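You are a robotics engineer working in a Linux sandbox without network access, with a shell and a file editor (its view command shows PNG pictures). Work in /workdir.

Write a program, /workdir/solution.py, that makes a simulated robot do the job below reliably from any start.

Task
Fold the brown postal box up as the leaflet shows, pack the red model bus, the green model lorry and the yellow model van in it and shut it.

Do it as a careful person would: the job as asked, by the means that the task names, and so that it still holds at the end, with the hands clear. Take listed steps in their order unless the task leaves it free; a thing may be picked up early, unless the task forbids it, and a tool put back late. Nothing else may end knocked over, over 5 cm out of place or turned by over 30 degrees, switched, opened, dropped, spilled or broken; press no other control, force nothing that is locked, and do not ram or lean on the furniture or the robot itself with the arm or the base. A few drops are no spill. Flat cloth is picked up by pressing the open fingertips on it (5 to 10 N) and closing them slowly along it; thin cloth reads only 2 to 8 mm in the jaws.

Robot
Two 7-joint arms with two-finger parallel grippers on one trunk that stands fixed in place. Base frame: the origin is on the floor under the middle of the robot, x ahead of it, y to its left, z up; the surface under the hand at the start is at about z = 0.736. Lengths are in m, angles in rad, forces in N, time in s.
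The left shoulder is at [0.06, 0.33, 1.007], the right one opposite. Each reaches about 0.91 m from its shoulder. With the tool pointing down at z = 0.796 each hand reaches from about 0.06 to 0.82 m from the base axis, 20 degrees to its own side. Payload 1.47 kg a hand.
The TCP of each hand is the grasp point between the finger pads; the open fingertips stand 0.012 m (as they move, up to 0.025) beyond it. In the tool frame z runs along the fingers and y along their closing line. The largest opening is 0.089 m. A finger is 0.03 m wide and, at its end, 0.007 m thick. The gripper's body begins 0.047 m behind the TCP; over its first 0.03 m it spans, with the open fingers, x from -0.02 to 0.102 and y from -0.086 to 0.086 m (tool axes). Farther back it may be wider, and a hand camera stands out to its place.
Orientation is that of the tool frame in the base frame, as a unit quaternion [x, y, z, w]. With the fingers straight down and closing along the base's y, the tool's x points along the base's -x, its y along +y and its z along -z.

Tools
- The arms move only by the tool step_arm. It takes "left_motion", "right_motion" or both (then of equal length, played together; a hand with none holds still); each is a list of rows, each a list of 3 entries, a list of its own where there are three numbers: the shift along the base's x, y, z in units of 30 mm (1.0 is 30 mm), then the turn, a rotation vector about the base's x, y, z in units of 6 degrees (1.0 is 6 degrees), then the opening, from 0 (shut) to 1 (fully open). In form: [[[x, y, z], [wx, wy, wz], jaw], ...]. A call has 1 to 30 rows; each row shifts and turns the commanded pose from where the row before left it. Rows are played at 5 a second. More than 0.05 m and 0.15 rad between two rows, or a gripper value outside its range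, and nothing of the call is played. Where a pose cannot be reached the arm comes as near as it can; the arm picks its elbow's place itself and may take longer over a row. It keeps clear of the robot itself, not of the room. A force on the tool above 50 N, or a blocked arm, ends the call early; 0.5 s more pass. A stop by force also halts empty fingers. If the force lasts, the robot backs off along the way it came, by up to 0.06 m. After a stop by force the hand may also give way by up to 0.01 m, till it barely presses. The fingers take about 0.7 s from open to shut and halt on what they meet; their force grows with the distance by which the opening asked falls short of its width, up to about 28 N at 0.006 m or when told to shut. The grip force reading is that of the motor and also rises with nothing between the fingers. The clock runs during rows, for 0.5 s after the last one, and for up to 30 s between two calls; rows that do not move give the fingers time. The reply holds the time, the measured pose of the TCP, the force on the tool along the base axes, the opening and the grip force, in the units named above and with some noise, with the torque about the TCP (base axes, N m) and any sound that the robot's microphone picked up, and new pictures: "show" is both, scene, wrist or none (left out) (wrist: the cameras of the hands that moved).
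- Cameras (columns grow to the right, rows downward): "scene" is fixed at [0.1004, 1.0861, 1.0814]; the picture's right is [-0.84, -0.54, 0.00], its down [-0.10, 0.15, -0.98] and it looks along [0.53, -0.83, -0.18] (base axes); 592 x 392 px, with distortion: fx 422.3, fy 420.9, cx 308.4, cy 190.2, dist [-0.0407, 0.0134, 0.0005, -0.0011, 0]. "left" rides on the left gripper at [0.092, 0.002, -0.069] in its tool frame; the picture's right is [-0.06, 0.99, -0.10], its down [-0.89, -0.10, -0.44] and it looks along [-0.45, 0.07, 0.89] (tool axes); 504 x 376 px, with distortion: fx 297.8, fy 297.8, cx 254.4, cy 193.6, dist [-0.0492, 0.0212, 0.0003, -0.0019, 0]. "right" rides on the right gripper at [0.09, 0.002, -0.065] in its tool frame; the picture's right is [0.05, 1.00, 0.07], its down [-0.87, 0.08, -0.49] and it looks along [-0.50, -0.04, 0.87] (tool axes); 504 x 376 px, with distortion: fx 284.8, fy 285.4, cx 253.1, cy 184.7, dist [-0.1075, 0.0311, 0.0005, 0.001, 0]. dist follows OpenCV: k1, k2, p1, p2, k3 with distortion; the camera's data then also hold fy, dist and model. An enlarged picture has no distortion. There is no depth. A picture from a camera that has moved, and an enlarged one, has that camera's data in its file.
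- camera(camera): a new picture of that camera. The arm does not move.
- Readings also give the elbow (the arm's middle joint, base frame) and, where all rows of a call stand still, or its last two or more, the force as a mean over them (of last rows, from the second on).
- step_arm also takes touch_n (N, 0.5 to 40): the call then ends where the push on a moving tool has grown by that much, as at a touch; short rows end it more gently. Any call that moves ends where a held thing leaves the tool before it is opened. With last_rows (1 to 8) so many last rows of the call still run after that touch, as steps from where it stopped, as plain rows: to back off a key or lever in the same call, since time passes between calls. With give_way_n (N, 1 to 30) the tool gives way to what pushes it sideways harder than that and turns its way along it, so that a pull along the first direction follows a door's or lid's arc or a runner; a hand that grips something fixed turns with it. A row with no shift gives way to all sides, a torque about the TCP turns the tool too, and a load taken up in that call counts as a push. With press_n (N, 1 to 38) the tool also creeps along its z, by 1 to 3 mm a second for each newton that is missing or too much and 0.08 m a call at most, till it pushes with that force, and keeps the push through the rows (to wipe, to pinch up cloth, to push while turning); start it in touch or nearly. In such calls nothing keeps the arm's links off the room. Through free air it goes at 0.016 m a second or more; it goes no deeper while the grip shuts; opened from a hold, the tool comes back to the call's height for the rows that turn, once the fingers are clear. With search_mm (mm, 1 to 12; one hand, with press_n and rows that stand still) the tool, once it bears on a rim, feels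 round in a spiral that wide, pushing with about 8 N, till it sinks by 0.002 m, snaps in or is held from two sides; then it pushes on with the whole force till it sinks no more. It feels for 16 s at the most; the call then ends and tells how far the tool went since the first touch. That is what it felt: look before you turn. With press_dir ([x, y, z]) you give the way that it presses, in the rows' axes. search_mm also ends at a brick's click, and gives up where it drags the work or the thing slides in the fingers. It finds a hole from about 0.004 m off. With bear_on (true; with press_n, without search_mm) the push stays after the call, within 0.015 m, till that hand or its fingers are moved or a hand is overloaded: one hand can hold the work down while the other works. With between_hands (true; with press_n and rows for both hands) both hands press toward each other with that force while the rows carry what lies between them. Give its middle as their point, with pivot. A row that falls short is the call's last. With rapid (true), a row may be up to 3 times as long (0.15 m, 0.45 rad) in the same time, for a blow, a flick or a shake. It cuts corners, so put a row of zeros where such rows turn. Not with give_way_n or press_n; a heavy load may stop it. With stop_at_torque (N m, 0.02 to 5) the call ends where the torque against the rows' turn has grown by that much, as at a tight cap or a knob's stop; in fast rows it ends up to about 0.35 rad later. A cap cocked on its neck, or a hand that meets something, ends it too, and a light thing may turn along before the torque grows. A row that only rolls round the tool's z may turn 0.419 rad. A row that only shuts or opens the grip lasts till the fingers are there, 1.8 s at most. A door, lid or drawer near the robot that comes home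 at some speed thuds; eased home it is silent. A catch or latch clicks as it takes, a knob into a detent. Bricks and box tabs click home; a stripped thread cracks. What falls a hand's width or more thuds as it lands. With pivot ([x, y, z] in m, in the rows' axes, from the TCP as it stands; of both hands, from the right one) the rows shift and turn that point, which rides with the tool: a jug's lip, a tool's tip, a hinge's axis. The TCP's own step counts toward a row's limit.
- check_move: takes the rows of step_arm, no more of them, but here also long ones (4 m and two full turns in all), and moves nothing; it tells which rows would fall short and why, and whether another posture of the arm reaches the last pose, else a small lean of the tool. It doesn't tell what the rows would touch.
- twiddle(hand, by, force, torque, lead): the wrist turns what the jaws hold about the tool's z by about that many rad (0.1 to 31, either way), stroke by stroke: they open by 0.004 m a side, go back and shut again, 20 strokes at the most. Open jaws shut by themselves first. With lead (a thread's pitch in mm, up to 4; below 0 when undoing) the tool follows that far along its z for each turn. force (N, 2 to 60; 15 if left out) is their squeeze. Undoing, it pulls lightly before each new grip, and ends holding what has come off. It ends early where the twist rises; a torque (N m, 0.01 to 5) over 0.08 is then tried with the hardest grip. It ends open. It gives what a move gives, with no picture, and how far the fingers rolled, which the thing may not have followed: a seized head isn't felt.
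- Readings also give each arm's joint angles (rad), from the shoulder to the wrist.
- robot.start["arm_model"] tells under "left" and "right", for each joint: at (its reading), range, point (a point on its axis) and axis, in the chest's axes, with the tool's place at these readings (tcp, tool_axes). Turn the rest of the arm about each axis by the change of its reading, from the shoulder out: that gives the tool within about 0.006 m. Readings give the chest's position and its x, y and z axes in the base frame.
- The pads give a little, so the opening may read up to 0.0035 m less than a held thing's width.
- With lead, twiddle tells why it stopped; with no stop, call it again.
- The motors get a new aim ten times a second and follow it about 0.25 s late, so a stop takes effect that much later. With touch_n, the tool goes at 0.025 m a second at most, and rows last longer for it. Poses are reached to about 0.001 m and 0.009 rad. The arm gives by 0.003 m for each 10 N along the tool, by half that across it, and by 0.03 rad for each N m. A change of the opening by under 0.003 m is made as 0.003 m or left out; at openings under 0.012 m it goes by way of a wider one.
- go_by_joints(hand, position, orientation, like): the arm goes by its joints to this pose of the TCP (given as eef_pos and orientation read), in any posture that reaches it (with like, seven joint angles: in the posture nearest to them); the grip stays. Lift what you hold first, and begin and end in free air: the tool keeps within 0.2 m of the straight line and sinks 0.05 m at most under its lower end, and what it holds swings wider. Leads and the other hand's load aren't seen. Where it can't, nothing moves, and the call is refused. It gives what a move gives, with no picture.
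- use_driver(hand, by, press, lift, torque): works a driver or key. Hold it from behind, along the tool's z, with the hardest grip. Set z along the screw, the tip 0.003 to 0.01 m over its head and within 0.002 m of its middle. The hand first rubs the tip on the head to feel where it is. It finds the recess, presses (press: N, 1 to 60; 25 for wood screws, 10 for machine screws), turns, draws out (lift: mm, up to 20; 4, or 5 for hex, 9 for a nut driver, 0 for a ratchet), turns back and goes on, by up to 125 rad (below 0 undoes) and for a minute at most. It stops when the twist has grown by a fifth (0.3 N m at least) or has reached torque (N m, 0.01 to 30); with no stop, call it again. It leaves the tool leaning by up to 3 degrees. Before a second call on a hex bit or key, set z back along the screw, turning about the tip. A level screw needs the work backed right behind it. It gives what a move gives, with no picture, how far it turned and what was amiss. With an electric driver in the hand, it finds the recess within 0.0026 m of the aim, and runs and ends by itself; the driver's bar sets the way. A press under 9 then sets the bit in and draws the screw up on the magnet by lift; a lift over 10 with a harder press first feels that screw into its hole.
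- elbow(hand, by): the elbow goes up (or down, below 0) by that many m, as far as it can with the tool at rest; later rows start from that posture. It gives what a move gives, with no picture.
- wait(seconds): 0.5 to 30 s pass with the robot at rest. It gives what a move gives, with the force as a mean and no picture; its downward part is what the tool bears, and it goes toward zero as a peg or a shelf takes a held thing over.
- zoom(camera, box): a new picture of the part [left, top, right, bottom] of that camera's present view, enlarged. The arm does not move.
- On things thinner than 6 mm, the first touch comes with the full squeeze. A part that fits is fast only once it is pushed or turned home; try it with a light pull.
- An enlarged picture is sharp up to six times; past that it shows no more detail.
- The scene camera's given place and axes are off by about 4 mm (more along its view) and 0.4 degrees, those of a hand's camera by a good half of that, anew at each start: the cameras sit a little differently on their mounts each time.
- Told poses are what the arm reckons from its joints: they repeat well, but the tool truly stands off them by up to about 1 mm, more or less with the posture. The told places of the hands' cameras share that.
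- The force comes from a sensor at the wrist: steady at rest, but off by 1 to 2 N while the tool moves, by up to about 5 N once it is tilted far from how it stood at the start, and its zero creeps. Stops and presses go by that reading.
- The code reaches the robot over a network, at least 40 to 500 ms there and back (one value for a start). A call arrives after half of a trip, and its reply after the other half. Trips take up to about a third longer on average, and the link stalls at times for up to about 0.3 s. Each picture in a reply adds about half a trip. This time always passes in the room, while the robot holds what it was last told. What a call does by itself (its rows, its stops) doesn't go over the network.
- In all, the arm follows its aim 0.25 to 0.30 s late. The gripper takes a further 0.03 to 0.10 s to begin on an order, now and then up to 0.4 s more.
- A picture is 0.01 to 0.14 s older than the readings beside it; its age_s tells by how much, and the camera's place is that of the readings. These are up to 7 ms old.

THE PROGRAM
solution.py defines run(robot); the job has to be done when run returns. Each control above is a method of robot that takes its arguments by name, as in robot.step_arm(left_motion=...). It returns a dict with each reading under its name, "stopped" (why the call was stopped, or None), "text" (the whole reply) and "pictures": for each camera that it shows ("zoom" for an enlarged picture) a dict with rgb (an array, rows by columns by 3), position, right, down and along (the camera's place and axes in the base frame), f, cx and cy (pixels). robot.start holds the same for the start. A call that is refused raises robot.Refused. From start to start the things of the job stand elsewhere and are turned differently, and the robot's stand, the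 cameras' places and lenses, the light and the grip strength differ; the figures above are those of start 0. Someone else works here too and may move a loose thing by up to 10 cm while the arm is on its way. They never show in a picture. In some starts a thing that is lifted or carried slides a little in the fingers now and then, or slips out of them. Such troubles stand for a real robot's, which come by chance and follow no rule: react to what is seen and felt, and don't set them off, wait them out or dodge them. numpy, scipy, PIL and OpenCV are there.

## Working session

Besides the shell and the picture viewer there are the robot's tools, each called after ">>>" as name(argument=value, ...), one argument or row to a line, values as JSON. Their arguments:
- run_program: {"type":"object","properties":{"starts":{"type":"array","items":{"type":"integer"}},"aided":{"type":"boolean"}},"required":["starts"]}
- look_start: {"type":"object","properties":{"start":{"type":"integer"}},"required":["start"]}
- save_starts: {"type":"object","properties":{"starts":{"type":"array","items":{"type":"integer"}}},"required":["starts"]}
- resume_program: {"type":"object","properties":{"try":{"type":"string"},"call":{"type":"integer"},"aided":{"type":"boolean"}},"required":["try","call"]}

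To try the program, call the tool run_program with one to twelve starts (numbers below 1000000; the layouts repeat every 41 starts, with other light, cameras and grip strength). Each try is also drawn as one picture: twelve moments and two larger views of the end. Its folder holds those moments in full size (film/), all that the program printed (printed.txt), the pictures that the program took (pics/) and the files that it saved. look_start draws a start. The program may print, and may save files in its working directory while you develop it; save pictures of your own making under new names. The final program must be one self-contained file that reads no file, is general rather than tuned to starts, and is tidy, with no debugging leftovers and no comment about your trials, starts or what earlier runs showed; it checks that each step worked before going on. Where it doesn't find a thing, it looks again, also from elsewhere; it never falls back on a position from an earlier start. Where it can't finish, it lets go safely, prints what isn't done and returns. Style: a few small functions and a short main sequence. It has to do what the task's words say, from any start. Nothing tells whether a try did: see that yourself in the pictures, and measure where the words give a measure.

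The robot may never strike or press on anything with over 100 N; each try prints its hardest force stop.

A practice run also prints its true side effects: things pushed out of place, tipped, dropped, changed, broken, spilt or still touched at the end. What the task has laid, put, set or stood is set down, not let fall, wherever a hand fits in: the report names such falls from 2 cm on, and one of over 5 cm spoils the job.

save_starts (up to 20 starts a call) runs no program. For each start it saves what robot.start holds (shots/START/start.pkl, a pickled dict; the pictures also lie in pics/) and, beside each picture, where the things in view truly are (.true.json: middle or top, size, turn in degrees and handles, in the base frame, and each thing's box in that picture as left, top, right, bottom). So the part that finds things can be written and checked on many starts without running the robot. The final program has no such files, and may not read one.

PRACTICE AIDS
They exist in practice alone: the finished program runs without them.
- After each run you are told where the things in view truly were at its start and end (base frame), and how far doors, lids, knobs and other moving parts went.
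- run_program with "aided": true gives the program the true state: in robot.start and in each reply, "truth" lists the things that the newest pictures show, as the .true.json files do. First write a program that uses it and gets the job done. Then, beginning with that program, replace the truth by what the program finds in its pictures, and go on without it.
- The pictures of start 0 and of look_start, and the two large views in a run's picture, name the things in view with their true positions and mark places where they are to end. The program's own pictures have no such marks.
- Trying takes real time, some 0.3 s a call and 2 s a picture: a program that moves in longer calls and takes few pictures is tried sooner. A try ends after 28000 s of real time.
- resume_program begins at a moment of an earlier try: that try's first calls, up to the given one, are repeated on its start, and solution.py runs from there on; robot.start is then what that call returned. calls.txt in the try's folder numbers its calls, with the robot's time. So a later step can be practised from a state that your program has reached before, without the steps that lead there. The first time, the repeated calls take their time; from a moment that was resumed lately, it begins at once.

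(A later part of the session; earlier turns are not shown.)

```bash
cd /workdir && cat src/a_head.py src/b_arms.py src/c_box.py src/f_plan.py
```

```text
"""Folds the postal box, packs the three models in it and shuts it.

Lengths are in mm and angles in degrees. The box's frame lies on the table under the middle of its
floor, with X toward the lid and Y to the left. A hand's pose is [x, y, z, yaw, lean x, lean y, gap]:
the point between its fingertips, its turn, the way its wrist leans, and its opening.
"""
import re
from collections import namedtuple
from contextlib import suppress
from itertools import product

import cv2
import numpy as np
from scipy import ndimage
from scipy.optimize import least_squares
from scipy.spatial.transform import Rotation

SIDE = {'left': 1, 'right': -1}
OTHER = {'left': 'right', 'right': 'left'}
SHOULDER = {hand: np.array([60, 330 * s]) for hand, s in SIDE.items()}
FULL_GAP = 88.8


class Failed(Exception):
    """A step did not work."""


class TooFar(Failed):
    """An arm fell short of its pose."""


def require(condition, message):
    if not condition:
        raise Failed(message)


def attempt(step, arms, *args):
    """Does a step and tells whether it ran through; if not, the hands let go of what they hold."""
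    try:
        step(arms, *args)
        return True
    except Failed as trouble:
        print(f'A step was broken off: {trouble}.')
        arms.loosen()
        return False


def cos_sin(angle):
    return np.cos(np.radians(angle)), np.sin(np.radians(angle))


def turned(xy, angle):
    """Plane vectors turned about the vertical; vectors and angles broadcast."""
    (c, s), (x, y) = cos_sin(angle), np.moveaxis(np.asarray(xy, float), -1, 0)
    return np.stack([c * x - s * y, s * x + c * y], -1)


# ---------------------------------------------------------------- the arms

def tool_axes(pose):
    lean = Rotation.from_rotvec([-pose[5], pose[4], 0], degrees=True)
    return (lean * Rotation.from_euler('z', pose[3], degrees=True)).as_matrix() * [-1, 1, -1]


def finger_reach(pose):
    """From the TCP to the fingertips, which swing on links."""
    return tool_axes(pose)[:, 2] * (np.sqrt(55 ** 2 - (pose[6] / 2 - 9) ** 2) - 30.2)


def give(hand, xy):
    """How many mm the arm gives for each newton with which it presses down there."""
    return np.linalg.norm(xy - SHOULDER[hand]) / 1100


def plain_posture(hand, pose):
    """Rough joint angles for a pose, with the elbow up and the wrist free to turn a full round outward."""
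    x, y = pose[:2] - SHOULDER[hand]
    swing, stretch = -SIDE[hand] * np.arctan2(y, x), np.interp(np.hypot(x, y), [300, 700], [-.4, .9])
    joints = np.array([swing, stretch, 0, 2 - stretch, 0, 1.2, swing + np.radians(SIDE[hand] * pose[3] - 180)])
    # The right forearm bulges toward the light tent, so that elbow is tucked in for a long reach ahead.
    return joints + np.array([.43, .1, -.75, 0, .7, .1, -.3]) * (hand == 'right' and stretch > .6 and swing < .6)


def shifted(pose, xy=(0, 0), z=0):
    return pose + [*xy, z, 0, 0, 0, 0]


def with_gap(pose, gap):
    return np.append(pose[:6], gap)


def no_lower(pose, z):
    return shifted(pose, z=max(z - pose[2], 0))


class Arms:
    """Moves the hands through poses and keeps the newest readings."""

    def __init__(self, robot):
        self.robot, self.last = robot, robot.start
        self.aim = {hand: np.zeros(7) for hand in SIDE}
        self.aim = {hand: self.measured(hand) for hand in SIDE}
        self.mounts = {hand: np.zeros(6) for hand in SIDE}
        self.pressing, self.clicks = set(), 0

    def measured(self, hand):
        axes = Rotation.from_quat(self.last[f'{hand}_orientation']).as_matrix()
        up = -axes[:, 2]
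        lean = up[:2] * np.degrees(np.arccos(min(up[2], 1))) / max(np.hypot(*up[:2]), 1e-9)
        pose = np.array([0, 0, 0, self.aim[hand][3], *lean, self.last[f'{hand}_width'] * 1000])
        rest = tool_axes(pose).T @ axes
        pose[3] -= np.degrees(np.arctan2(rest[1, 0], rest[0, 0]))
        pose[:3] = np.array(self.last[f'{hand}_eef_pos']) * 1000 + finger_reach(pose)
        return pose

    def force(self, hand):
        return np.array(self.last[f'{hand}_ft_force'])

    def grips(self, hand):
        return self.measured(hand)[6] > self.aim[hand][6] + 1.2

    def aim_here(self, hand):
        pose = self.measured(hand)
        aim = with_gap(pose, self.aim[hand][6])
        aim[:3] += finger_reach(aim) - finger_reach(pose)
        self.aim[hand] = aim

    def row(self, hand, pose):
        old, self.aim[hand] = self.aim[hand], pose
        shift = pose[:3] - finger_reach(pose) - old[:3] + finger_reach(old)
        turn = Rotation.from_matrix(tool_axes(pose) @ tool_axes(old).T).as_rotvec(degrees=True)
        return [(shift / 30).tolist(), (turn / 6).tolist(), float(np.clip(pose[6] / FULL_GAP, 0, 1))]

    def in_steps(self, ways, step):
        legs = max(map(len, ways.values()))
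        corners = np.array([[self.aim[hand], *way, *[way[-1]] * (legs - len(way))] for hand, way in ways.items()])
        runs = []
        for a, b in zip(corners.swapaxes(0, 1), corners.swapaxes(0, 1)[1:]):
            shift, turn, gap = (np.linalg.norm(part, axis=1).max() for part in np.split(b - a, (3, 6), 1))
            runs.append(np.linspace(a, b, int(np.ceil(max(1, shift / step, turn / 7.5, gap / min(20, 2 * step)))) + 1)[1:])
        return np.concatenate(runs)

    def move(self, ways, step=30, **options):
        """Takes the hands together through their poses, step mm a row. Returns False if a touch ended it."""
        poses = self.in_steps(ways, step)
        for _ in range(len(poses) // 30 + 5):
            rows = {f'{hand}_motion': [self.row(hand, pose) for pose in poses[:30, i]] for i, hand in enumerate(ways)}
            self.last = self.robot.step_arm(**rows, **options)
            self.clicks += str(self.last.get('heard')).count('click')
            stop, done = self.last['stopped'], 30
            if stop or 'out of reach' in self.last['text']:
                short = max(np.linalg.norm((self.measured(hand) - self.aim[hand])[:3]) for hand in ways)
                for hand in SIDE if stop else ways:
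                    self.aim_here(hand)
                if short > 15 and not stop:
                    raise TooFar('a pose is out of reach')
            if stop and 'as much as was asked' in stop:
                return False
            if stop:
                require('left the tool' in stop, stop)
                done = int(re.search(r'\d+', stop).group()) - 1
            poses = poses[done:]
            if not len(poses):
                return True
        raise Failed('the arms keep stopping')

    def go(self, hand, *way, **options):
        return self.move({hand: way}, **options)

    def press(self, hand, force, xy=(0, 0), rows=3):
        """Presses straight down, and goes on pressing until the hand is moved."""
        self.go(hand, *[shifted(self.aim[hand], xy)] * rows, press_n=force, press_dir=[0, 0, -1], bear_on=True)
        self.pressing.add(hand)

    def ease_off(self, hand):
        pose = self.measured(hand)
        pose[[2, 6]] = self.aim[hand][[2, 6]]
        self.pressing.discard(hand)
        self.go(hand, shifted(pose, z=14), shifted(pose, z=30), step=8)
        self.aim_here(hand)

    def hop(self, z, goals):
        """Takes the hands up to the height z and across to above their goals."""
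        for hand in self.pressing & set(goals):
            self.ease_off(hand)
        starts, ends = ({hand: no_lower(pose, z) for hand, pose in poses.items()} for poses in (self.aim, {**self.aim, **goals}))
        # The wrists turn at whichever end the hands are farther apart, so that their cameras clear each other.
        close, apart = sorted((starts, ends), key=lambda poses: np.linalg.norm((poses['left'] - poses['right'])[:2]))
        with suppress(TooFar):
            self.move({hand: [starts[hand], np.where(np.arange(7) == 3, close[hand], apart[hand]), ends[hand]] for hand in goals})
        if not all(np.allclose(self.aim[hand], ends[hand]) for hand in goals):
            self.move({hand: [ends[hand]] for hand in goals})
        if 'right' in goals:
            self.mind_elbow('right')

    def loosen(self):
        """Lowers what a hand grips until it is borne, and opens that hand."""
        for hand in set(SIDE) - self.pressing:
            if self.grips(hand):
                with suppress(Failed):
                    self.go(hand, shifted(self.aim[hand], z=-120), step=4, touch_n=3)
                self.go(hand, *[with_gap(self.aim[hand], self.measured(hand)[6] + 16)] * 2)

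    def withdraw(self):
        with suppress(Failed, self.robot.Refused):
            for hand in SIDE:
                self.aim_here(hand)
            self.loosen()
            self.hop(900, dict(self.aim))

    def untwist(self, hand, pose):
        """Goes to the pose in the arm's plain posture."""
        self.last = self.robot.go_by_joints(
            hand=hand, position=((pose[:3] - finger_reach(pose)) / 1000).tolist(),
            orientation=Rotation.from_matrix(tool_axes(pose)).as_quat().tolist(), like=plain_posture(hand, pose).tolist())
        self.aim[hand] = pose

    def mind_elbow(self, hand):
        """Brings the elbow back if it has wandered."""
        if abs(self.last[f'{hand}_joint angles'][2] - plain_posture(hand, self.aim[hand])[2]) > .3:
            with suppress(self.robot.Refused):
                self.untwist(hand, self.aim[hand])

    def wait(self, seconds):
        self.last = self.robot.wait(seconds=seconds)

    def pictures(self, hands=SIDE):
        return [Picture(hand, self.robot.camera(camera=hand)['pictures'][hand]) for hand in hands]


# ---------------------------------------------------------------- the box

def both_ways(*left_half):
    return [*left_half, *((x, -y) for x, y in reversed(left_half))]


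def box_pattern():
    """For each panel: the panel it hangs on, its crease's point nearest the origin, its flat outline."""
    panels = {
        'floor': (None, None, both_ways((-71.5, 86.5), (71.5, 86.5))),
        'front wall': ('floor', (-71.5, 0), both_ways((-71.5, 88), (-122.5, 88))),
        'wall top': ('front wall', (-122.5, 0), both_ways((-122.5, 88), (-129.5, 83.5))),
        'inner wall': ('wall top', (-129.5, 0), both_ways((-129.5, 83.5), (-177, 80.5), (-177, 65), (-180, 63), (-180, 31), (-177, 29))),
        'back wall': ('floor', (71.5, 0), both_ways((71.5, 86.5), (122.6, 86.5))),
        'lid': ('back wall', (122.6, 0), both_ways((122.6, 83), (255.7, 83))),
        'flap': ('lid', (255.7, 0), both_ways((255.7, 77), (298, 65.5))),
    }
    side = np.array([(-68.2, 86.5), (-68.2, 137), (68.2, 137), (68.2, 86.5)])
    ear = np.array([(68.2, 89.5), (68.2, 135.3), (107, 135.3), (127, 125.5), (127, 89.5)])
    wing = np.array([(129, 82), (135, 95), (147, 107), (164.5, 119), (177, 124.5), (233, 124.5), (248, 82)])
    for name, s in SIDE.items():
        panels[f'{name} side'] = ('floor', (0, s * 86.5), side * (1, s))
        panels[f'{name} front ear'] = (f'{name} side', (-68.2, 0), ear * (-1, s))
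        panels[f'{name} back ear'] = (f'{name} side', (68.2, 0), ear * (1, s))
        panels[f'{name} wing'] = ('lid', (0, s * 82), wing * (1, s))
    return panels


PANELS = box_pattern()


class Frame(dict):
    """A place on the table: x, y, z and yaw."""

    def point(self, local):
        local = np.asarray(local, float)
        return np.concatenate([turned(local[..., :2], self['yaw']), local[..., 2:]], -1) + [self[k] for k in 'xyz']

    def pose(self, local, yaw=0, lean=(0, 0), gap=0, pad=None):
        """A hand's pose. With pad, the fingertip on that side is at the point, not the middle of the gap."""
        pose = np.array([*self.point(local), yaw + self['yaw'], *turned(lean, self['yaw']), gap])
        if pad is not None:
            across = tool_axes(pose)[:, 1]
            pose[:3] -= across * gap / 2 * np.sign(across[:2] @ turned(pad, self['yaw']))
        return pose


class Box(Frame):
    """The box's place and, under each panel's name, the angle of its crease."""

    def folded(self, name, points):
        """Where points of the flat panel (z = 0 in the middle of the card) are now, in the base frame."""
        while PANELS[name][0]:
            hinge = np.array([*PANELS[name][1], 0.])
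            axis = np.cross(hinge, [0, 0, 1]) / np.linalg.norm(hinge)
            points = Rotation.from_rotvec(axis * self[name], degrees=True).apply(points - hinge) + hinge
            name = PANELS[name][0]
        return self.point(points + [0, 0, 1.5])

    def face(self, name, eye):
        """The flat outline of the panel's face that is turned to the eye."""
        origin, above = self.folded(name, np.array([[0., 0, 0], [0, 0, 1]]))
        return np.insert(np.array(PANELS[name][2], float), 2, np.copysign(1.5, (eye - origin) @ (above - origin)), 1)

    def faces(self, eye):
        return [self.folded(name, self.face(name, eye)) for name in PANELS]

    def clear_height(self):
        """A height at which the fingertips pass over the box and the things beside it."""
        return max(self['z'] + 50, np.vstack(self.faces(0))[:, 2].max()) + 40


# ---------------------------------------------------------------- where to work

class Table:
    def __init__(self, edge, room):
        self.edge, self.room = edge, room

    def depth(self, xy):
        """How far points are behind the front edge."""
        return xy[..., 0] - self.edge[0] - self.edge[1] * xy[..., 1]

    def clearance(self, xy):
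        return ndimage.map_coordinates(self.room, np.moveaxis((xy - MAP[0, 0]) / CELL, -1, 0), order=1, mode='nearest')


def around(*left_half):
    """Points on and in a symmetrical outline."""
    corners = np.array(both_ways(*left_half), float)
    rim = np.vstack([np.linspace(a, b, int(np.linalg.norm(b - a) / 25) + 1, endpoint=False)
                     for a, b in zip(corners, np.roll(corners, -1, 0))])
    return np.vstack([rim, (rim[::3] + rim.mean(0)) / 2])


def placed(places, points):
    """Box-frame points in the base frame, for each place [x, y, yaw]."""
    return places[..., None, :2] + turned(points, places[..., None, 2])


BLANK = around((-180, 82), (-127, 126), (-107, 137), (107, 137), (233, 125), (298, 66))
TRAY = around((-73, 88), (130, 88), (177, 125), (233, 125), (298, 66))
MIDDLE, HANDLE = (59, 0), (30, 86)

# For each stage: the card's outline, further room for the hands and their cameras, the farthest and
# nearest places of each wrist, and the X that must be on the table.
Stage = namedtuple('Stage', 'outline room left right supported')
SIDES = Stage(BLANK, [*around((-140, 168), (140, 168)), (130, 200), (185, 195)],
              [(-90, 60), (-130, 150), (90, 90)], [(92, -78), (115, -128)], -90)
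FRONT = Stage(np.vstack([TRAY, around((-180, 82), (-73, 88))]), around((-200, 30), (-180, 30)),
              [(-215, 38), (-215, -10)], [(112, -76)], -132)
WINGS = Stage(TRAY, [*around((180, 145), (230, 145), (312, 140)), (200, 200), (262, 190)],
              [(205, 107), HANDLE], [(205, -107), (205, -128)], -40)
BACK = Stage(TRAY, [*around((298, 30), (320, 30)), (300, 112)], [(340, 0), HANDLE], [(-70, -55)], -50)
SHUT = Stage(TRAY * .8, around((-73, 130), (73, 130)), [(-165, 0), (200, 0)], [(188, -92), (0, 42)], -60)


def overreach(hand, wrists, nearest=255):
    distance = np.linalg.norm(wrists - SHOULDER[hand], axis=-1)
    return np.maximum(distance - 705, nearest - distance).max(-1)


def turning_overreach(middles):
    return np.max([overreach(hand, middles[..., None, :] + [(-55, 135 * s), (55, 135 * s)], 280) for hand, s in SIDE.items()], 0)


def strain(table, stage, places):
    """How badly each place suits the stage: about 1.4 for each mm that it falls short, and below 0 with some to spare."""
    faults = [6 - table.clearance(placed(places, np.vstack([stage.outline, stage.room]))).min(-1),
              overreach('left', placed(places, stage.left)), overreach('right', placed(places, stage.right)),
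              -table.depth(placed(places, [(stage.supported, 0)]))[..., 0], 3 * (abs(places[..., 2]) - 26)]
    if stage is FRONT:
        # A finger can't get at the inner wall's end if that lies right on the table's edge.
        faults.append(9 - abs(table.depth(placed(places, [(-178, -10)]))[..., 0]))
    short = np.max(faults, 0)
    toward_tent = ((placed(places, stage.right) - SHOULDER['right']) @ turned((0, -1), 33)).max(-1)
    return np.maximum(short, 0) + .4 * np.maximum(short, -15) + .3 * (abs(places[..., 2]) + np.maximum(toward_tent, 0))


def best_place(table, stage, now):
    places = np.stack(np.meshgrid(np.arange(340, 640, 4), np.arange(-60, 300, 8), np.arange(-21, 22, 3)), -1).reshape(-1, 3)
    return places[(strain(table, stage, places) + .03 * np.linalg.norm(places[:, :2] - now[:2], axis=1)).argmin()]


def cramp(table, card):
    """How near the card's points come to other things, over each way."""
    return (np.maximum(15 - table.clearance(card).min(-1), 0) ** 2 + .1 * np.maximum(-table.depth(card).min(-1), 0)).mean(1)


def clear_way(table, stage, now, goal):
    """Places on a curve to the goal, bent so that the tray brushes nothing."""
    bends = np.array(list(product(range(-80, 81, 16), range(-80, 81, 16), range(-12, 13, 6))))
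    share = np.linspace(0, 1, 15)[:, None]
    ways = now + share * (goal - now) + np.sin(np.pi * share) * bends[:, None]
    costs = cramp(table, placed(ways, stage.outline)) + .01 * np.linalg.norm(bends * (1, 1, 3), axis=1)
    return ways[(costs + np.maximum(overreach('left', placed(ways, [HANDLE])).max(1), 0)).argmin()]


def turning_spot(table, now, goal):
    """Where to turn the blank about its middle, so that it brushes nothing on its way to the goal."""
    start, end = placed(np.array([now, goal]), [MIDDLE])[:, 0]
    spots = np.stack(np.meshgrid(np.arange(380, 700, 12), np.arange(-100, 400, 12)), -1).reshape(-1, 1, 2)
    first, turn, last = (np.clip(np.linspace(0, 3, 37) - k, 0, 1)[:, None] for k in range(3))
    xy = start + first * (spots - start) + last * (end - spots)
    card = xy[..., None, :] + turned(BLANK - MIDDLE, now[2] + turn * (goal[2] - now[2]))
    costs = cramp(table, card) + .01 * np.linalg.norm(np.diff(xy, axis=1), axis=2).sum(1)
    costs += 100 * np.maximum(np.maximum(turning_overreach(spots) + 35, 110 - table.depth(spots)), 0)[:, 0]
    return spots[costs.argmin(), 0]
```

```bash
cd /workdir && cat src/d_see.py src/e_map.py src/g_look.py
```

```text
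# ---------------------------------------------------------------- seeing

CELL = 4
MAP = np.stack(np.meshgrid(np.arange(100, 960, CELL), np.arange(-560, 720, CELL), indexing='ij'), -1)


def filled(shape, polygons):
    mask = np.zeros(shape[:2], np.uint8)
    for polygon in polygons:
        cv2.fillPoly(mask, [np.round(np.clip(polygon, -4000, 4000) * 8).astype(np.int32)], 1, shift=3)
    return mask


def sample(image, pixels, outside=0.):
    pixels = np.asarray(pixels, np.float32)
    return cv2.remap(image.astype(np.float32), pixels[..., 0], pixels[..., 1], cv2.INTER_LINEAR, borderValue=[outside] * 3)


class Picture:
    """A hand camera's picture. card is +1 where it is brown, -1 where it is not and 0 where it is black."""

    def __init__(self, hand, data):
        self.hand, self.data = hand, data
        self.eye = np.array(data['position']) * 1000
        self.axes = np.array([data['right'], data['down'], data['along']])
        self.rgb = cv2.GaussianBlur(np.asarray(data['rgb'], np.float32), (0, 0), .8)
        red, blue = self.rgb[..., 0], self.rgb[..., 2]
        self.warmth = (red - blue) / (red + blue + 10)
        self.card = np.clip((self.warmth - .14) / .05, -1, 1) * (self.rgb.max(2) > 36)

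    def project(self, points, mount=np.zeros(6)):
        """Pixels of base-frame points; mount is the camera's shift and turn from its told place."""
        seen = ((points - self.eye) @ self.axes.T - mount[:3]) @ Rotation.from_rotvec(mount[3:], degrees=True).as_matrix()
        x, y = np.moveaxis(seen[..., :2] / np.maximum(seen[..., 2:], 5), -1, 0)
        k1, k2, p1, p2 = self.data.get('dist', np.zeros(4))[:4]
        r2 = np.minimum(x * x + y * y, 2)
        gain = 1 + k1 * r2 + k2 * r2 ** 2 + 2 * (p1 * y + p2 * x) * (r2 < 2)
        return np.stack([self.data['cx'] + self.data['f'] * (x * gain + p2 * r2),
                         self.data['cy'] + self.data.get('fy', self.data['f']) * (y * gain + p1 * r2)], -1)

    def from_above(self, image, z, grid=MAP, mount=np.zeros(6)):
        return sample(image, self.project(np.insert(grid.astype(float), 2, z, -1), mount))


def search_box(box, pictures, yaws):
    """Puts the box where its silhouette best covers the brown in the pictures."""
    maps = [np.pad(p.from_above(p.card, box['z']), 80) for p in pictures]
    here, best = np.array([box['x'], box['y']]), (-np.inf,)
    for yaw in yaws:
        score = 0
        for picture, brown in zip(pictures, maps):
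            eye = picture.eye
            shadows = [eye[:2] + (f[:, :2] - eye[:2]) * (eye[2] - box['z']) / (eye[2] - f[:, 2:])
                       for f in Box(box, yaw=yaw).faces(eye)]
            inside = filled((161, 161), [(s - here)[:, ::-1] / CELL + 80 for s in shadows]).astype(np.float32)
            score = score + cv2.matchTemplate(brown, 2 * inside - cv2.dilate(inside, np.ones((11, 11))), cv2.TM_CCORR)
        best = max(best, (score.max(), *MAP[np.unravel_index(score.argmax(), score.shape)], yaw))
    box['x'], box['y'], box['yaw'] = best[1:]


def silhouette(box, picture, mount):
    return filled(picture.card.shape, [picture.project(f, mount) for f in box.faces(picture.eye)])


def match_outline(box, picture, mount, reach):
    """Points of the box's silhouette and, across it, where the card is seen to end; also how many were sought."""
    mask = silhouette(box, picture, mount)
    steps = np.arange(-reach - 3, reach + 3.1, .5)
    matches, sought = [], 0
    for name in PANELS:
        corners = box.face(name, picture.eye)
        runs = [np.linspace(a, b, int(np.linalg.norm(b - a) / 5) + 2) for a, b in zip(corners, np.roll(corners, -1, 0))]
        ends = np.stack([np.vstack([r[:-1] for r in runs]), np.vstack([r[1:] for r in runs])])
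        a, b = (picture.project(box.folded(name, e), mount) for e in ends)
        at, normal = (a + b) / 2, turned(b - a, 90) / (np.linalg.norm(b - a, axis=1, keepdims=True) + 1e-9)
        behind, ahead = sample(mask, [at - 2.5 * normal, at + 2.5 * normal], np.nan)
        normal *= np.where(behind > ahead, 1, -1)[:, None]
        lines = at[:, None] + steps[:, None] * normal[:, None]
        rgb, warmth = sample(picture.rgb, lines, np.nan), sample(picture.warmth, lines)
        free = (abs(behind - ahead) > .9) & (sample(mask, lines[:, steps > 3]).max(1) < .5)
        free &= (rgb[:, [0, -1]].max(2).min(1) > 36) & np.isfinite(rgb).all((1, 2))
        fall = -ndimage.gaussian_filter1d(np.nan_to_num(rgb[..., 0] - rgb[..., 2]), 1.5, order=1)
        peak, row = fall[:, 6:-6].argmax(1) + 6, np.arange(len(at))
        found = free & (warmth[row, peak - 6] - warmth[row, peak + 6] > .1)
        sought += free.sum()
        if found.any():
            matches.append((picture, name, ends.mean(0)[found], lines[row, peak][found], normal[found]))
    return matches, sought


def fit_box(box, mounts, pictures, loose, mount_play=0):
    """Fits the entries of box named in loose (name: how far off it may be) to the card's outline.

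    With mount_play the cameras' mounts are fitted too. Returns the share of the outline that agrees.
    """
    first = np.array([box[k] for k in loose] + [v for h in SIDE for v in mounts[h] if mount_play], float)
    spread = np.array(list(loose.values()) + ([3, 3, 3, .3, .3, .3] * 2 if mount_play else []), float)

    def misses(change):
        values = first + change * spread
        box.update(zip(loose, values))
        mounts.update(zip(SIDE, values[len(loose):].reshape(-1, 6)))
        return np.concatenate([((p.project(box.folded(name, points), mounts[p.hand]) - seen) * normal).sum(1)
                               for p, name, points, seen, normal in matches] + [2 * change])

    change = np.zeros(len(first))
    for reach in (12, 6, 4):
        found = [match_outline(box, p, mounts[p.hand], reach) for p in pictures]
        matches = [m for f in found for m in f[0]]
        change = least_squares(misses, change, loss='cauchy', f_scale=reach / 5, max_nfev=8).x
    return (abs(misses(change)[:-len(change)]) < 2).sum() / max(sum(f[1] for f in found), 40)


def measure(box, mounts, pictures, angles):
    """Fits the box's place and the creases that should have come to these angles, but may be anywhere."""
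    def likeness(panel, angle):
        guess = Box(box, **{panel: angle})
        return sum((silhouette(guess, p, mounts[p.hand]) * p.card).sum() for p in pictures) - 4 * abs(angle - angles[panel])

    box.update(angles)
    for _ in range(2):
        for panel in [*angles] * 2:
            box[panel] = max(range(-35, 100, 10), key=lambda angle: likeness(panel, angle))
        agreed = fit_box(box, mounts, pictures, dict(dict.fromkeys(angles, 10), x=10, y=10, yaw=4))
    return agreed


def front_edge(steps, views):
    """The line x = a + b y, farthest from the robot, along which the views agree that the shade steps."""
    offsets, slopes, y = np.arange(130, 470, 2), np.arange(-.2, .2, .005), np.arange(-320, 480, CELL)
    x = offsets[:, None, None] + slopes[:, None] * y
    cells = (np.stack(np.broadcast_arrays(y, x), -1).reshape(-1, len(y), 2) - MAP[0, 0, ::-1]) / CELL
    support = (sample(steps, cells).sum(1) / (sample(views, cells).sum(1) + 60)).reshape(x.shape[:2])
    best = support.max(1)
    row = np.flatnonzero((best == ndimage.maximum_filter1d(best, 15)) & (best > .6 * best.max()))[-1]
    return offsets[row], slopes[support[row].argmax()]


def map_table(box, pictures):
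    """Finds the table's front edge and whatever stands on it: what most views show as brown or sharp."""
    marks = steps = views = 0
    for hand in SIDE:
        own = [p for p in pictures if p.hand == hand]
        fingers = ndimage.binary_dilation(np.max([p.rgb.max(2) for p in own], 0) < 60, iterations=8)
        for p in own:
            view = ndimage.binary_erosion(p.from_above(~fingers, box['z']) > .99, iterations=2) * 1
            shade = p.from_above(np.log(cv2.GaussianBlur(p.rgb, (0, 0), 1) + 20), box['z'])
            along, across = (abs(ndimage.gaussian_filter(shade, (.7, .7, 0), o)).max(2) for o in ((1, 0, 0), (0, 1, 0)))
            sharp = ndimage.white_tophat(np.hypot(along, across), 5)
            marks += view * ((sharp > .04) | (p.from_above(p.warmth, box['z']) > .22))
            steps += view * np.minimum(sharp / .02, 1) * (along > 2 * across)
            views += view
    blank = filled(MAP.shape, [(f[:, :2] - MAP[0, 0])[:, ::-1] / CELL for f in box.faces(pictures[0].eye)])
    beside = ~ndimage.binary_dilation(blank, iterations=3)
    edge = front_edge(steps * beside, views * beside)
    taken = (2 * marks > views) & beside & (MAP[..., 0] > edge[0] + edge[1] * MAP[..., 1] + 14)
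    areas = ndimage.label(ndimage.distance_transform_edt(~taken, CELL) > 40)[0]
    free = ndimage.distance_transform_edt(areas != np.median(areas[blank > 0]), CELL) < 40
    return Table(edge, ndimage.distance_transform_edt(free, CELL) - ndimage.distance_transform_edt(~free, CELL))


# ---------------------------------------------------------------- finding the box and making room

def place_of(box):
    return np.array([box['x'], box['y'], box['yaw']])


def parked(hand):
    return np.array([*{'left': (360, 460), 'right': (290, -170)}[hand], 1000, 180 * SIDE[hand], 0, 0, FULL_GAP])


def survey(arms):
    """Looks all round, finds the flat blank, feels its height, calibrates the cameras on it and maps the table."""
    for y in (50, 100, 150):
        views = [{hand: [np.array([430 + 70 * cos_sin(yaw)[0], y + 185 * s, 1015, yaw * s, 0, 0, FULL_GAP])] * 2
                  for hand, s in SIDE.items()} for yaw in (0, 90, 180, 270)]
        pictures = []
        for hand in sorted(SIDE, key=lambda hand: SIDE[hand] * arms.aim[hand][1]):
            arms.untwist(hand, views[0][hand][0])
        for view in views:
            arms.move(view)
            pictures += arms.pictures()
        box = Box(dict.fromkeys(PANELS, 0), x=480, y=100, z=740, yaw=0)
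        search_box(box, pictures, range(-180, 180, 4))
        if fit_box(box, arms.mounts, pictures, dict(x=20, y=20, z=20, yaw=5)) < .3:
            continue
        arms.hop(box.clear_height(), {'left': box.pose([0, 0, 20], 180 - box['yaw']), 'right': parked('right')})
        arms.go('left', box.pose([0, 0, 20], 180 - box['yaw']))
        require(not arms.go('left', shifted(arms.aim['left'], z=-36), step=2, touch_n=3), 'the table is not felt')
        box['z'] = arms.measured('left')[2] - 3
        arms.go('left', shifted(arms.aim['left'], z=100), parked('left'))
        if fit_box(box, arms.mounts, pictures, dict(x=20, y=20, yaw=5), mount_play=True) > .8:
            return box, map_table(box, pictures)
    raise Failed('the flat box is not found')


def look(arms, box, angles={}):
    """Measures the box from above, and searches for it if it was moved."""
    for aside in (0, 60, -60):
        x, y = np.clip(box.point([40, 0, 0])[:2], (420, -30), (520, 150)) + (aside / 2, aside)
        view = {hand: np.array([x, y + 120 * s, box['z'] + 240, 270 * s, 0, 0, FULL_GAP]) for hand, s in SIDE.items()}
        arms.hop(box.clear_height(), view)
        arms.mind_elbow('left')
        pictures = arms.pictures()
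        for search in (False, True):
            guess = Box(box, **angles)
            if search:
                search_box(guess, pictures, box['yaw'] + np.arange(-72, 73, 4))
            if measure(guess, arms.mounts, pictures, angles) > .7:
                return box.update(guess)
    raise Failed('the box is not found')


def approach(arms, box, goals):
    """Takes the hands over the box and, if it is still in its place, down to their goals."""
    arms.hop(box.clear_height(), goals)
    guess = Box(box)
    agreed = fit_box(guess, arms.mounts, arms.pictures(), dict(x=2, y=2, yaw=.7))
    require(agreed > .3 and abs(place_of(guess) - place_of(box)).max() < 8, 'the box has been moved')
    arms.move({hand: [goal] for hand, goal in goals.items()})


def slide_blank(arms, box, to, turn):
    """Presses shut fingers on the flat blank and takes its middle toward a point; two hands can also turn it."""
    middle = box.point([*MIDDLE, 0])[:2]
    sides = SIDE
    if turning_overreach(np.array([middle, to])).max() > 0:
        sides, turn = {min(SIDE, key=lambda hand: overreach(hand, np.array([middle, to]))): 0}, 0
    ways = {hand: [] for hand in sides}
    for hand, share in product(sides, np.linspace(0, 1.15, 7)):  # The card lags behind the fingers.
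        xy = middle + share * (to - middle) + turned((0, 100 * sides[hand]), (share - .575) * 1.2 * turn)
        ways[hand].append(np.array([*xy, box['z'] + 4 - 10 * give(hand, xy), 270 * SIDE[hand], 0, 6 * sides[hand], 0]))
    approach(arms, box, {hand: shifted(ways[hand][0], z=16) if hand in ways else parked(hand) for hand in SIDE})
    arms.move({hand: [way[0]] * 2 for hand, way in ways.items()}, step=7)
    ways = {hand: [shifted(pose, z=(arms.force(hand)[2] - 10) * give(hand, pose[:2])) for pose in ways[hand]] for hand in ways}
    arms.move({hand: [way[0], *way, way[-1], shifted(way[-1], z=20)] for hand, way in ways.items()}, step=7)


def place_blank(arms, box, table):
    """Slides the flat blank to where both hands reach it and nothing is in their way."""
    goal = best_place(table, SIDES, place_of(box))
    spot = turning_spot(table, place_of(box), goal)
    for _ in range(18):
        if strain(table, SIDES, place_of(box)) < strain(table, SIDES, goal) + 7:
            break
        turn = goal[2] - box['yaw']
        if abs(turn) < 12:
            attempt(slide_blank, arms, box, placed(goal, [MIDDLE])[0], turn)
        else:
            arrived = np.linalg.norm(box.point([*MIDDLE, 0])[:2] - spot) < 40
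            attempt(slide_blank, arms, box, spot, np.clip(turn, -48, 48) * arrived)
        look(arms, box)
    require(strain(table, SIDES, place_of(box)) < 40, 'the blank does not slide to where it can be folded')


def drag_tray(arms, box, places):
    way = [Frame(x=x, y=y, z=box['z'], yaw=yaw).pose([*HANDLE, 34], 180) for x, y, yaw in places]
    start, end = with_gap(way[0], 36), with_gap(way[-1], 36)
    approach(arms, box, {'left': start, 'right': parked('right')})
    arms.go('left', way[0], way[0], *way, way[-1], end, end, step=10)
    box['x'], box['y'], box['yaw'] = places[-1]


def place_tray(arms, box, table, stage):
    """Takes the tray by a side wall to a place that suits the stage."""
    goal = best_place(table, stage, place_of(box))
    for _ in range(3):
        if strain(table, stage, place_of(box)) < max(strain(table, stage, goal) + 7, 1):
            return
        attempt(drag_tray, arms, box, clear_way(table, stage, place_of(box), goal))
        look(arms, box)
```

```bash
cd /workdir && cat src/h_fold.py src/i_pack.py src/j_shut.py src/z_main.py
```

```text
# ---------------------------------------------------------------- folding

class Crease:
    """Poses for a hand that closes across a panel's crease, at the given place along it."""

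    def __init__(self, box, panel, along):
        hinge = np.array(PANELS[panel][1], float)
        self.box, self.panel, self.out = box, panel, np.sign(hinge)
        self.point = np.where(hinge, hinge, along)
        self.hand, self.yaw = 'right' if hinge[1] < 0 else 'left', 180 * self.out[1] or 270

    def at(self, out, z, lean=6, gap=44):
        """The outer fingertip stands that far outside the crease, and the hand leans outward."""
        return self.box.pose([*(self.point + self.out * out), z], self.yaw, self.out * lean, gap, self.out)

    def holder(self):
        """Where the other hand holds the card down meanwhile."""
        x, y = self.out
        if y:
            return self.box.pose([.95 * self.point[0], -y * 34, 18], -y * 270, (0, -y * 16), 60)
        return self.box.pose([33, -20, 18], -215, (16.4, -11.5), 40) if x < 0 else self.box.pose([-30, -5, 18], -15, (-8, -10))


def set_about(arms, crease, start):
    """Brings the working hand to its start while the other pins the card, braced against its push."""
    box, hand = crease.box, OTHER[crease.hand]
    approach(arms, box, {crease.hand: start, hand: crease.holder()})
    touch = shifted(arms.aim[hand], z=-11)
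    arms.go(hand, touch, shifted(touch, (SHOULDER[hand] - touch[:2]) / 90, -26 * give(hand, touch[:2])), step=5)
    for _ in range(2):
        arms.press(hand, 28, .6 * (arms.force(hand)[:2] + turned(4 * crease.out, box['yaw'])))


def prise_up(arms, crease, length):
    """Presses a fingertip against the flat panel's edge and lifts it far enough that it stays ajar."""
    hand, depth = crease.hand, 9
    arms.aim_here(hand)
    arms.go(hand, *(crease.at(length + out, z) for out, z in ((7, 1), (2, 1), (2, -1), (2, -1), (-depth, -1))), step=4)
    for _ in range(2):
        missing = 12 - arms.force(hand) @ [*turned(crease.out, crease.box['yaw']), -.4]
        if missing > 1.5:
            depth += min(missing, 4)
            arms.go(hand, crease.at(length - depth, -1), step=3)
    arms.go(hand, *(crease.at((length - depth) * c + s, 1 + (length - 4) * s - c) for c, s in map(cos_sin, range(5, 56, 5))), step=7)
    arms.go(hand, crease.at(length + 4, .7 * length, 12), crease.at(length + 4, 2, 12), step=10)


def overfold(arms, crease, length, angle):
    """Pushes a panel of that length round its crease to the angle, holds it there and lets it spring back."""
    def arc(turn):
        # An end panel hangs on panels that aren't held, so the hand leans inward to keep those down.
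        middle = 16 if crease.out[1] else -10
        lean, below = np.interp(turn, [30, 60, 95, 150], [12, middle, middle, 28]), np.interp(turn, [100, 140], [19, 10])
        (c, s), (down_c, down_s) = cos_sin(turn), cos_sin(max(turn, 90 - lean))
        return crease.at(length * c - below * down_c + 1.5 * s, 2 + length * s - below * down_s - c, lean, np.interp(turn, [60, 130], [44, 24]))

    now = crease.box[crease.panel]
    set_about(arms, crease, crease.at(length * cos_sin(now)[0] + 9, 15))
    if now < 14:
        prise_up(arms, crease, length)
    require(arms.go(crease.hand, *map(arc, np.linspace(max(now - 10, 28), angle, 20)), step=7, touch_n=35), f'the {crease.panel} jams')
    arms.wait(5)
    arms.go(crease.hand, arc(125), crease.at(0, length - 10, 15, 30), crease.at(30, length - 5, 6, 60), step=10)


def fold_side(arms, box, hand):
    overfold(arms, Crease(box, f'{hand} side', 0), 50.5, 158)


def fold_ears(arms, box, hand):
    """Sweeps each ear inward by its lower tip, so that its side stays upright, and pinches it against that side."""
    def finger(end, x, y, gap, lean=0, pad=-1):
        return box.pose([end * x, s * y, 8.5], s * 180, (0, s * lean), gap, (0, s * pad))

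    s = SIDE[hand]
    sweep = ((134, 100, 0, 10), (132, 78, 0, 10), (121, 56, 0, 10), (103, 45, 62), (84, 44, 62), (70, 47, 62), (57, 54, 62))
    set_about(arms, Crease(box, f'{hand} side', 0), shifted(finger(-1, 120, 138, 0, 10), z=65))
    for end in (-1, 1):
        arms.hop(box['z'] + 75, {hand: finger(end, 120, 138, 0, 10)})
        arms.aim_here(hand)
        arms.go(hand, finger(end, 120, 138, 0, 10))
        arms.go(hand, *(finger(end, *pose) for pose in sweep), *[finger(end, 46, 88, 17, pad=1)] * 2, step=9)
        arms.go(hand, finger(end, 90, 112, 88, pad=1), step=12)


def fold_inner_wall(arms, box):
    overfold(arms, Crease(box, 'inner wall', -10), 47.5, 155)


def carry_up(arms, crease, length, lean):
    """Grips the upright panel that stands that far from the crease, and takes it round a quarter turn."""
    def carried(turn):
        (c, s), (lean_c, lean_s) = cos_sin(turn), cos_sin(lean * turn / 90)
        return crease.at(length * c - 23 * lean_s, 1.5 + 23 * lean_c + (length - .5) * s, -lean * turn / 90, 0)

    set_about(arms, crease, crease.at(length + 30, 22, 6, 60))
    arms.go('left', carried(0), carried(0), step=8)
    require(arms.grips('left'), f'there is no grip to raise the {crease.panel} by')
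    arms.go('left', *map(carried, np.linspace(5, 89, 16)), step=20)


def raise_front_wall(arms, box):
    crease = Crease(box, 'front wall', 10)
    carry_up(arms, crease, 57, 18)
    arms.go('left', crease.at(10, 80, -10, 50), crease.at(50, 70, 10, 80), step=12)


def lock_inner_wall(arms, box):
    """Rolls the inner wall down over the ears and pinches it home while the other hand presses from above."""
    crease, top = Crease(box, 'front wall', 38), box.pose([-66, -55, 58], -180, (0, -20))
    set_about(arms, crease, crease.at(53, 36, 20, 80))
    arms.clicks = 0
    roll = ((32, 38, 22, 80), (16, 47, 30, 80), (3.5, 51, 38, 80), (3, 51, 38, 48), (2.5, 48, 12, 44), (2.5, 37, 2, 42), (2.5, 27, 2, 36))
    arms.go('left', *(crease.at(*pose) for pose in roll), step=7)
    arms.go('left', crease.at(2, 21, 2, 24), *[crease.at(1.5, 16, 0, 12)] * 2, step=4)
    for _ in range(3):
        arms.hop(box['z'] + 85, {'right': top})
        arms.go('right', top, step=6)
        arms.press('right', 12, rows=6)
        arms.go('left', *[crease.at(-3.5, 13, 0, 0)] * 2, step=4)
        arms.press('right', 35, rows=10)
        arms.go('left', *[crease.at(18, 16, 0, 50)] * 4, step=8)
        if arms.clicks >= 2:
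            return
    raise Failed('the tabs do not click home')


def fold_wing(arms, box, hand):
    overfold(arms, Crease(box, f'{hand} wing', 205), 42.5, 168)


def fold_flap(arms, box):
    overfold(arms, Crease(box, 'flap', 0), 42.3, 140)


def raise_back_wall(arms, box):
    crease = Crease(box, 'back wall', 0)
    carry_up(arms, crease, 184.2, 30)
    arms.wait(4)
    arms.go('left', crease.at(20, 210, -10, 60), crease.at(40, 240, 0, 60), step=12)


# ---------------------------------------------------------------- packing

def redness(rgb):
    red, green, blue = np.moveaxis(rgb, -1, 0)
    return (red - green - np.maximum(green - blue, 0)) / (3 * red + 60) - .08


def greenness(rgb):
    red, green, blue = np.moveaxis(rgb, -1, 0)
    return (green - np.maximum(1.22 * red + 2, 1.03 * blue + 1)) / (green / 2 + 10)


def yellowness(rgb):
    return (rgb[..., :2].min(-1) - rgb[..., 2]) / (rgb.max(-1) + 20) - .38


def paleness(rgb):
    """Above 0 where the colour is pale and even."""
    slope = np.max([ndimage.gaussian_gradient_magnitude(np.log(rgb[..., i] + 20), .7) for i in (0, 2)], 0)
    return np.where((rgb.min(-1) > .55 * rgb.max(-1)) & (rgb.max(-1) > 50), .12 - 3 * slope, -1)


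# For each model: what marks out its colour, its length, and its Y in the box.
MODELS = {'bus': (redness, 73, 42), 'lorry': (greenness, 66, 0), 'van': (yellowness, 58, -42)}


def roofs(mark, length, slack=14):
    """Middle and direction of the marked patches that have a roof's shape, the likeliest first."""
    patches = []
    for level in (-.06, -.03, 0, .03, .06, .09):
        mask = cv2.morphologyEx((mark > level).astype(np.uint8), cv2.MORPH_OPEN, np.ones((3, 3)))
        for contour in cv2.findContours(mask, cv2.RETR_LIST, cv2.CHAIN_APPROX_SIMPLE)[0]:
            middle, (a, b), yaw = cv2.minAreaRect(contour)
            fits = abs(max(a, b) - length) < slack and 14 < min(a, b) < 37
            if fits and np.percentile(mark[filled(mark.shape, [contour]) > 0], 90) > -.01:
                likeness = -cv2.contourArea(contour, True) / (a * b) - abs(min(a, b) - 22) / 60 - abs(max(a, b) - length) / 150
                patches.append((likeness, middle, yaw + 90 * (b > a)))
    return [(np.array(middle), yaw) for likeness, middle, yaw in sorted(patches, reverse=True) if likeness > .5]


def lorries(rgb, bodies):
    """Middle and direction of each pale body together with a green cab at its end."""
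    square = np.stack(np.meshgrid(range(-10, 11), range(-10, 11)), -1)
    return [(middle + turned((11 * end, 0), yaw), yaw) for (middle, yaw), end in product(bodies, (1, -1))
            if (greenness(sample(rgb, middle + turned((34 * end, 0), yaw) + square)) > 0).mean() > .1]


def see_model(picture, mount, name, z, slack=14):
    """The place of a model that stands at the height z, or None. Its length may look off by slack."""
    corner = picture.eye[:2] - 230
    rgb = picture.from_above(picture.rgb, z + 22, corner + np.stack(np.meshgrid(range(460), range(460)), -1), mount)
    # A patch that the picture's rim or a black finger cuts off merges with what is unseen.
    black = ndimage.binary_opening(rgb.max(2) < 45, iterations=8, border_value=1) | (rgb.max(2) == 0)
    unseen = ~ndimage.binary_erosion(ndimage.binary_fill_holes(~black), iterations=4)
    colour, length, _ = MODELS[name]
    found = lorries(rgb, roofs(np.where(unseen, 1, paleness(rgb)), 43)) if name == 'lorry' else []
    for middle, yaw in found or roofs(np.where(unseen, 1, colour(rgb)), length, slack):
        return Frame(zip('xy', corner + middle), z=z, yaw=yaw)


def find_models(arms, box, names, spots, earlier):
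    """Looks down from one spot after another until all these models are seen. Returns those that were."""
    places, glimpses = {}, {}
    for x, y in spots:
        # Far to the right there is only known to be room where a model has been seen.
        x, y = np.clip(x, 340, 620), max(y, min([-150] + [place['y'] for place in [*earlier, *places.values()]]))
        view = np.array([x, y, box['z'] + 200, -180, max((300 - x) / 5, -20), 0, FULL_GAP])
        arms.hop(box.clear_height(), {'left': parked('left'), 'right': view})
        picture, = arms.pictures(['right'])
        for name, (seen, slack) in product(names, ((places, 14), (glimpses, 55))):
            if place := see_model(picture, arms.mounts['right'], name, box['z'] + 9, slack):
                seen.setdefault(name, place)
        if len(places) == len(names):
            break
    require(places or glimpses, f'the {" and the ".join(names)} cannot be found')
    return glimpses | places


def elbow_room(places, name):
    """How far the fingers are from the other models' middle lines when they take this one."""
    fingers = places[name].point(list(product((-16, 0, 16), (-26, 26), [0])))
    lines = [places[other].point([(x, 0, 0) for x in range(-25, 26, 5)]) for other in places if other != name]
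    return min([np.linalg.norm(fingers[:, None] - line, axis=2).min() for line in lines], default=0)


def over_model(box, place):
    """The pose above a model, that way round in which the hand's camera has most room."""
    def room(yaw):
        camera = place.point([0, 0, 0])[:2] + turned((-95, 0), yaw)
        return min(np.linalg.norm(camera - box.point([170, 0, 0])[:2]) - 150, camera[1] + 400, camera[0] - 230)

    yaw = max(place['yaw'] % -180 + np.array([0, -180]), key=lambda yaw: room(yaw) - 1000 * (yaw < -310))
    return place.pose([0, 0, 100], yaw - place['yaw'], gap=36)


def lay_flat(arms, box, place):
    """Strokes the fingertips over a model, which tips it if it has come to stand on end."""
    above = with_gap(over_model(box, place), 14)
    stroke = turned((55, 0), (place['yaw'] + 90) % 180 - 90)
    arms.hop(box.clear_height(), {'right': shifted(above, -stroke)})
    arms.go('right', shifted(above, -stroke, -52), shifted(above, stroke, -52), step=5, touch_n=4)


def lies_in(box, place):
    return (abs(turned((place_of(place) - place_of(box))[:2], -box['yaw'])) < (65, 82)).all()


def look_closely(arms, box, name, place):
    """Measures a model again from just above, and more steeply if glare hides its colour."""
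    above = over_model(box, place)
    arms.hop(box.clear_height(), {'right': above})
    for view in (above, shifted(above, turned((40, 0), above[3]), 60)):
        arms.go('right', view)
        arms.mind_elbow('right')
        if near := see_model(arms.pictures(['right'])[0], arms.mounts['right'], name, place['z']):
            return near
    return place


def pick(arms, box, name, place):
    near = look_closely(arms, box, name, place)
    if np.linalg.norm((place_of(near) - place_of(place))[:2]) > 20:
        near = look_closely(arms, box, name, near)
    above = near.pose([0, 0, 32], 180 * round((arms.aim['right'][3] - near['yaw']) / 180), gap=36)
    arms.go('right', shifted(above, z=30), above, step=20)
    for gap in (36, 30):  # The fingers are thicker above their tips, and may need to close in to pass a neighbour.
        arms.go('right', with_gap(arms.aim['right'], gap), with_gap(shifted(above, z=-44), gap), step=3, touch_n=4)
        grip = shifted(arms.aim['right'], z=4)
        arms.go('right', grip)
        if not box['z'] + 20 < grip[2] < box['z'] + 31:
            break
    require(grip[2] < box['z'] + 27, f'something is in the way beside the {name}')
    arms.go('right', *[with_gap(grip, 14)] * 2, shifted(with_gap(grip, 14), z=60), step=10)


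def set_down(arms, box, name):
    """Carries the model in over the side wall and lowers it until the floor takes it."""
    def berth(z, y=MODELS[name][2]):
        return box.pose([2, y, z], -180, gap=14)

    for way in ([berth(74, -170)], [berth(74), berth(40)]):
        require(arms.grips('right'), f'the {name} is not in the grip')
        arms.go('right', *way, step=20)
    arms.go('right', berth(1), step=3, touch_n=3)
    held, down = arms.grips('right'), with_gap(arms.aim['right'], 37)
    arms.go('right', down, down, shifted(down, z=60), step=10)
    require(held, f'the {name} has slipped out')


def pack(arms, box, table):
    """Packs the models: first one that has slipped into the box, else the least tried with most room around it."""
    def urgency(name):
        return lies_in(box, places[name]), min(elbow_room(places, name), 40) - 30 * tries[name]

    left, tries, earlier = list(MODELS), dict.fromkeys(MODELS, 0), []
    spots = [(table.edge[0] + depth, y) for depth, y in ((150, -150), (250, -300), (70, -300), (270, -70), (70, -70))]
    spots.append((box['x'] - 60, box['y']))
    for _ in range(14):
        places = find_models(arms, box, left, spots, earlier)
        earlier += places.values()
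        name = max(places, key=urgency)
        if tries[name]:
            attempt(lay_flat, arms, box, places[name])
        tries[name] += 1
        packed = attempt(pick, arms, box, name, places[name]) and attempt(set_down, arms, box, name)
        if packed or lies_in(box, places[name]) and tries[name] > 3:
            left.remove(name)
        else:
            spots.append(spots.pop(0))
        look(arms, box, {'back wall': 35})
        if not left:
            return
    raise Failed(f'the {" and the ".join(left)} cannot be packed')


# ---------------------------------------------------------------- shutting

def on_lid(box, angle, reach, lean=0, gap=84):
    """The outer fingertip lies on the lid, that far from its crease, with the back wall upright."""
    c, s = cos_sin(angle)
    return Crease(box, 'back wall', 0).at(1.5 * c - reach * s, 52.6 + reach * c + 1.5 * s, lean, gap)


def on_flap(box, angle, flap, depth):
    """As on_lid, while the other fingertip holds the flap at its angle, that far down its face."""
    c, s = cos_sin(flap)
    along, down = 49 + depth * c + 1.5 * s, 1.5 + depth * s - 1.5 * c
    return on_lid(box, angle, 84, 90 - angle - np.degrees(np.arctan2(down, along)), np.hypot(along, down))


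def swing_lid_over(arms, box):
    """Pushes the lid up and forward from behind while the other hand holds the front wall down."""
    def behind(turn, out=1.5):
        c, s = cos_sin(turn)
        return Crease(box, 'back wall', 0).at(184.2 * c + out, 184.2 * s - np.interp(turn, [55, 90], [11, 24]), 0, 84)

    def holder(x, y, z):
        return box.pose([x, y, z], -180, (-5, -27))

    now = box['back wall'] + .72 * box['lid']
    approach(arms, box, {'left': behind(now, 22), 'right': holder(-68, -62, 72)})
    arms.go('right', holder(-68, -62, 56), step=5)
    arms.press('right', 15)
    arms.go('left', *map(behind, np.linspace(now, 90, 12)), *(on_lid(box, angle, 108) for angle in (8, 16, 24, 30)), step=18)
    arms.pressing.clear()
    arms.go('right', holder(-68, -68, 64), holder(-68, -110, 70), step=8)
    arms.aim_here('right')
    arms.go('right', holder(-60, -170, 95))
    arms.untwist('right', box.pose([-55, -185, 100], -180, (0, -15)))
    arms.go('left', on_lid(box, 40, 106), on_lid(box, 48, 102), step=8)


def shut(arms, box):
    """Brings the lid over, tucks the flap in and presses the lid down while the other hand backs the box."""
    def backer(x, y, z, lean=20):
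        return box.pose([x, y, z], -180, (lean, -lean))

    swing_lid_over(arms, box)
    box.update(zip('xy', box.point([-5, 0, 0])))  # Once it is let go, the push on the lid slides the box.
    arms.go('left', on_lid(box, 55, 90, 12), on_lid(box, 58, 84, 24, 80), step=8)
    arms.go('right', backer(115, -140, 80, 10), backer(114, 0, 48))
    arms.go('right', backer(86.5, 0, 38), step=8)
    tuck = ((58, 45, 28), (58, 65, 28), (58, 85, 28), (60, 108, 28), (68, 108, 28), (76, 107, 27), (80, 100, 20))
    home = [on_lid(box, 84, 84, 0, 60), on_lid(box, 87, 85, 10, 60), on_lid(box, 92, 90, 10, 60)]
    if arms.go('left', *(on_flap(box, *pose) for pose in tuck), *home, step=5, touch_n=20):
        arms.wait(5)
    arms.go('left', shifted(with_gap(arms.aim['left'], 70), z=35), step=5)
    arms.go('right', backer(114, 0, 48), backer(135, -140, 80, 10), step=15)


# ---------------------------------------------------------------- the job

ANY = -180


def work(arms, box, step, creases, *args):
    """Does a step until its creases are seen far enough round. creases gives their (usual, least) angles."""
    for tries_left in (3, 2, 1, 0):
        if all(box[panel] > least for panel, (_, least) in creases.items()):
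            return
        require(tries_left, f'the {next(iter(creases))} does not stay folded')
        attempt(step, arms, box, *args)
        look(arms, box, {panel: usual for panel, (usual, _) in creases.items()})


def fold_box(arms, box, table):
    place_blank(arms, box, table)
    for hand in SIDE:
        work(arms, box, fold_side, {f'{hand} side': (85, 78), f'{hand} front ear': (-20, ANY), f'{hand} back ear': (-20, ANY)}, hand)
    for hand in SIDE:
        work(arms, box, fold_ears, {f'{hand} front ear': (85, 70), f'{hand} back ear': (85, 65)}, hand)
    place_tray(arms, box, table, FRONT)
    work(arms, box, fold_inner_wall, {'inner wall': (85, 60), 'front wall': (0, ANY)})
    work(arms, box, raise_front_wall, {'front wall': (41, 25), 'inner wall': (65, ANY)})
    work(arms, box, lock_inner_wall, {'front wall': (90, 78), 'wall top': (87, ANY), 'inner wall': (93, ANY)})
    box.update({panel: 90 for panel in PANELS if re.search('side|front|top|inner', panel)})
    place_tray(arms, box, table, WINGS)
    for hand in SIDE:
        work(arms, box, fold_wing, {f'{hand} wing': (95, 86)}, hand)
    place_tray(arms, box, table, BACK)
    work(arms, box, fold_flap, {'flap': (75, 55)})
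    work(arms, box, raise_back_wall, {'back wall': (35, 22), 'flap': (55, ANY)})


def run(robot):
    arms, to_do = Arms(robot), 'folding, packing and shutting the box'
    try:
        box, table = survey(arms)
        fold_box(arms, box, table)
        to_do = 'packing and shutting the box'
        place_tray(arms, box, table, SHUT)
        pack(arms, box, table)
        to_do = 'shutting the box'
        work(arms, box, shut, {'lid': (93, 85), 'back wall': (88, 80), 'flap': (87, ANY)})
    except (Failed, robot.Refused) as trouble:
        print(f'Not done: {to_do}, because {trouble}.')
        arms.withdraw()
```

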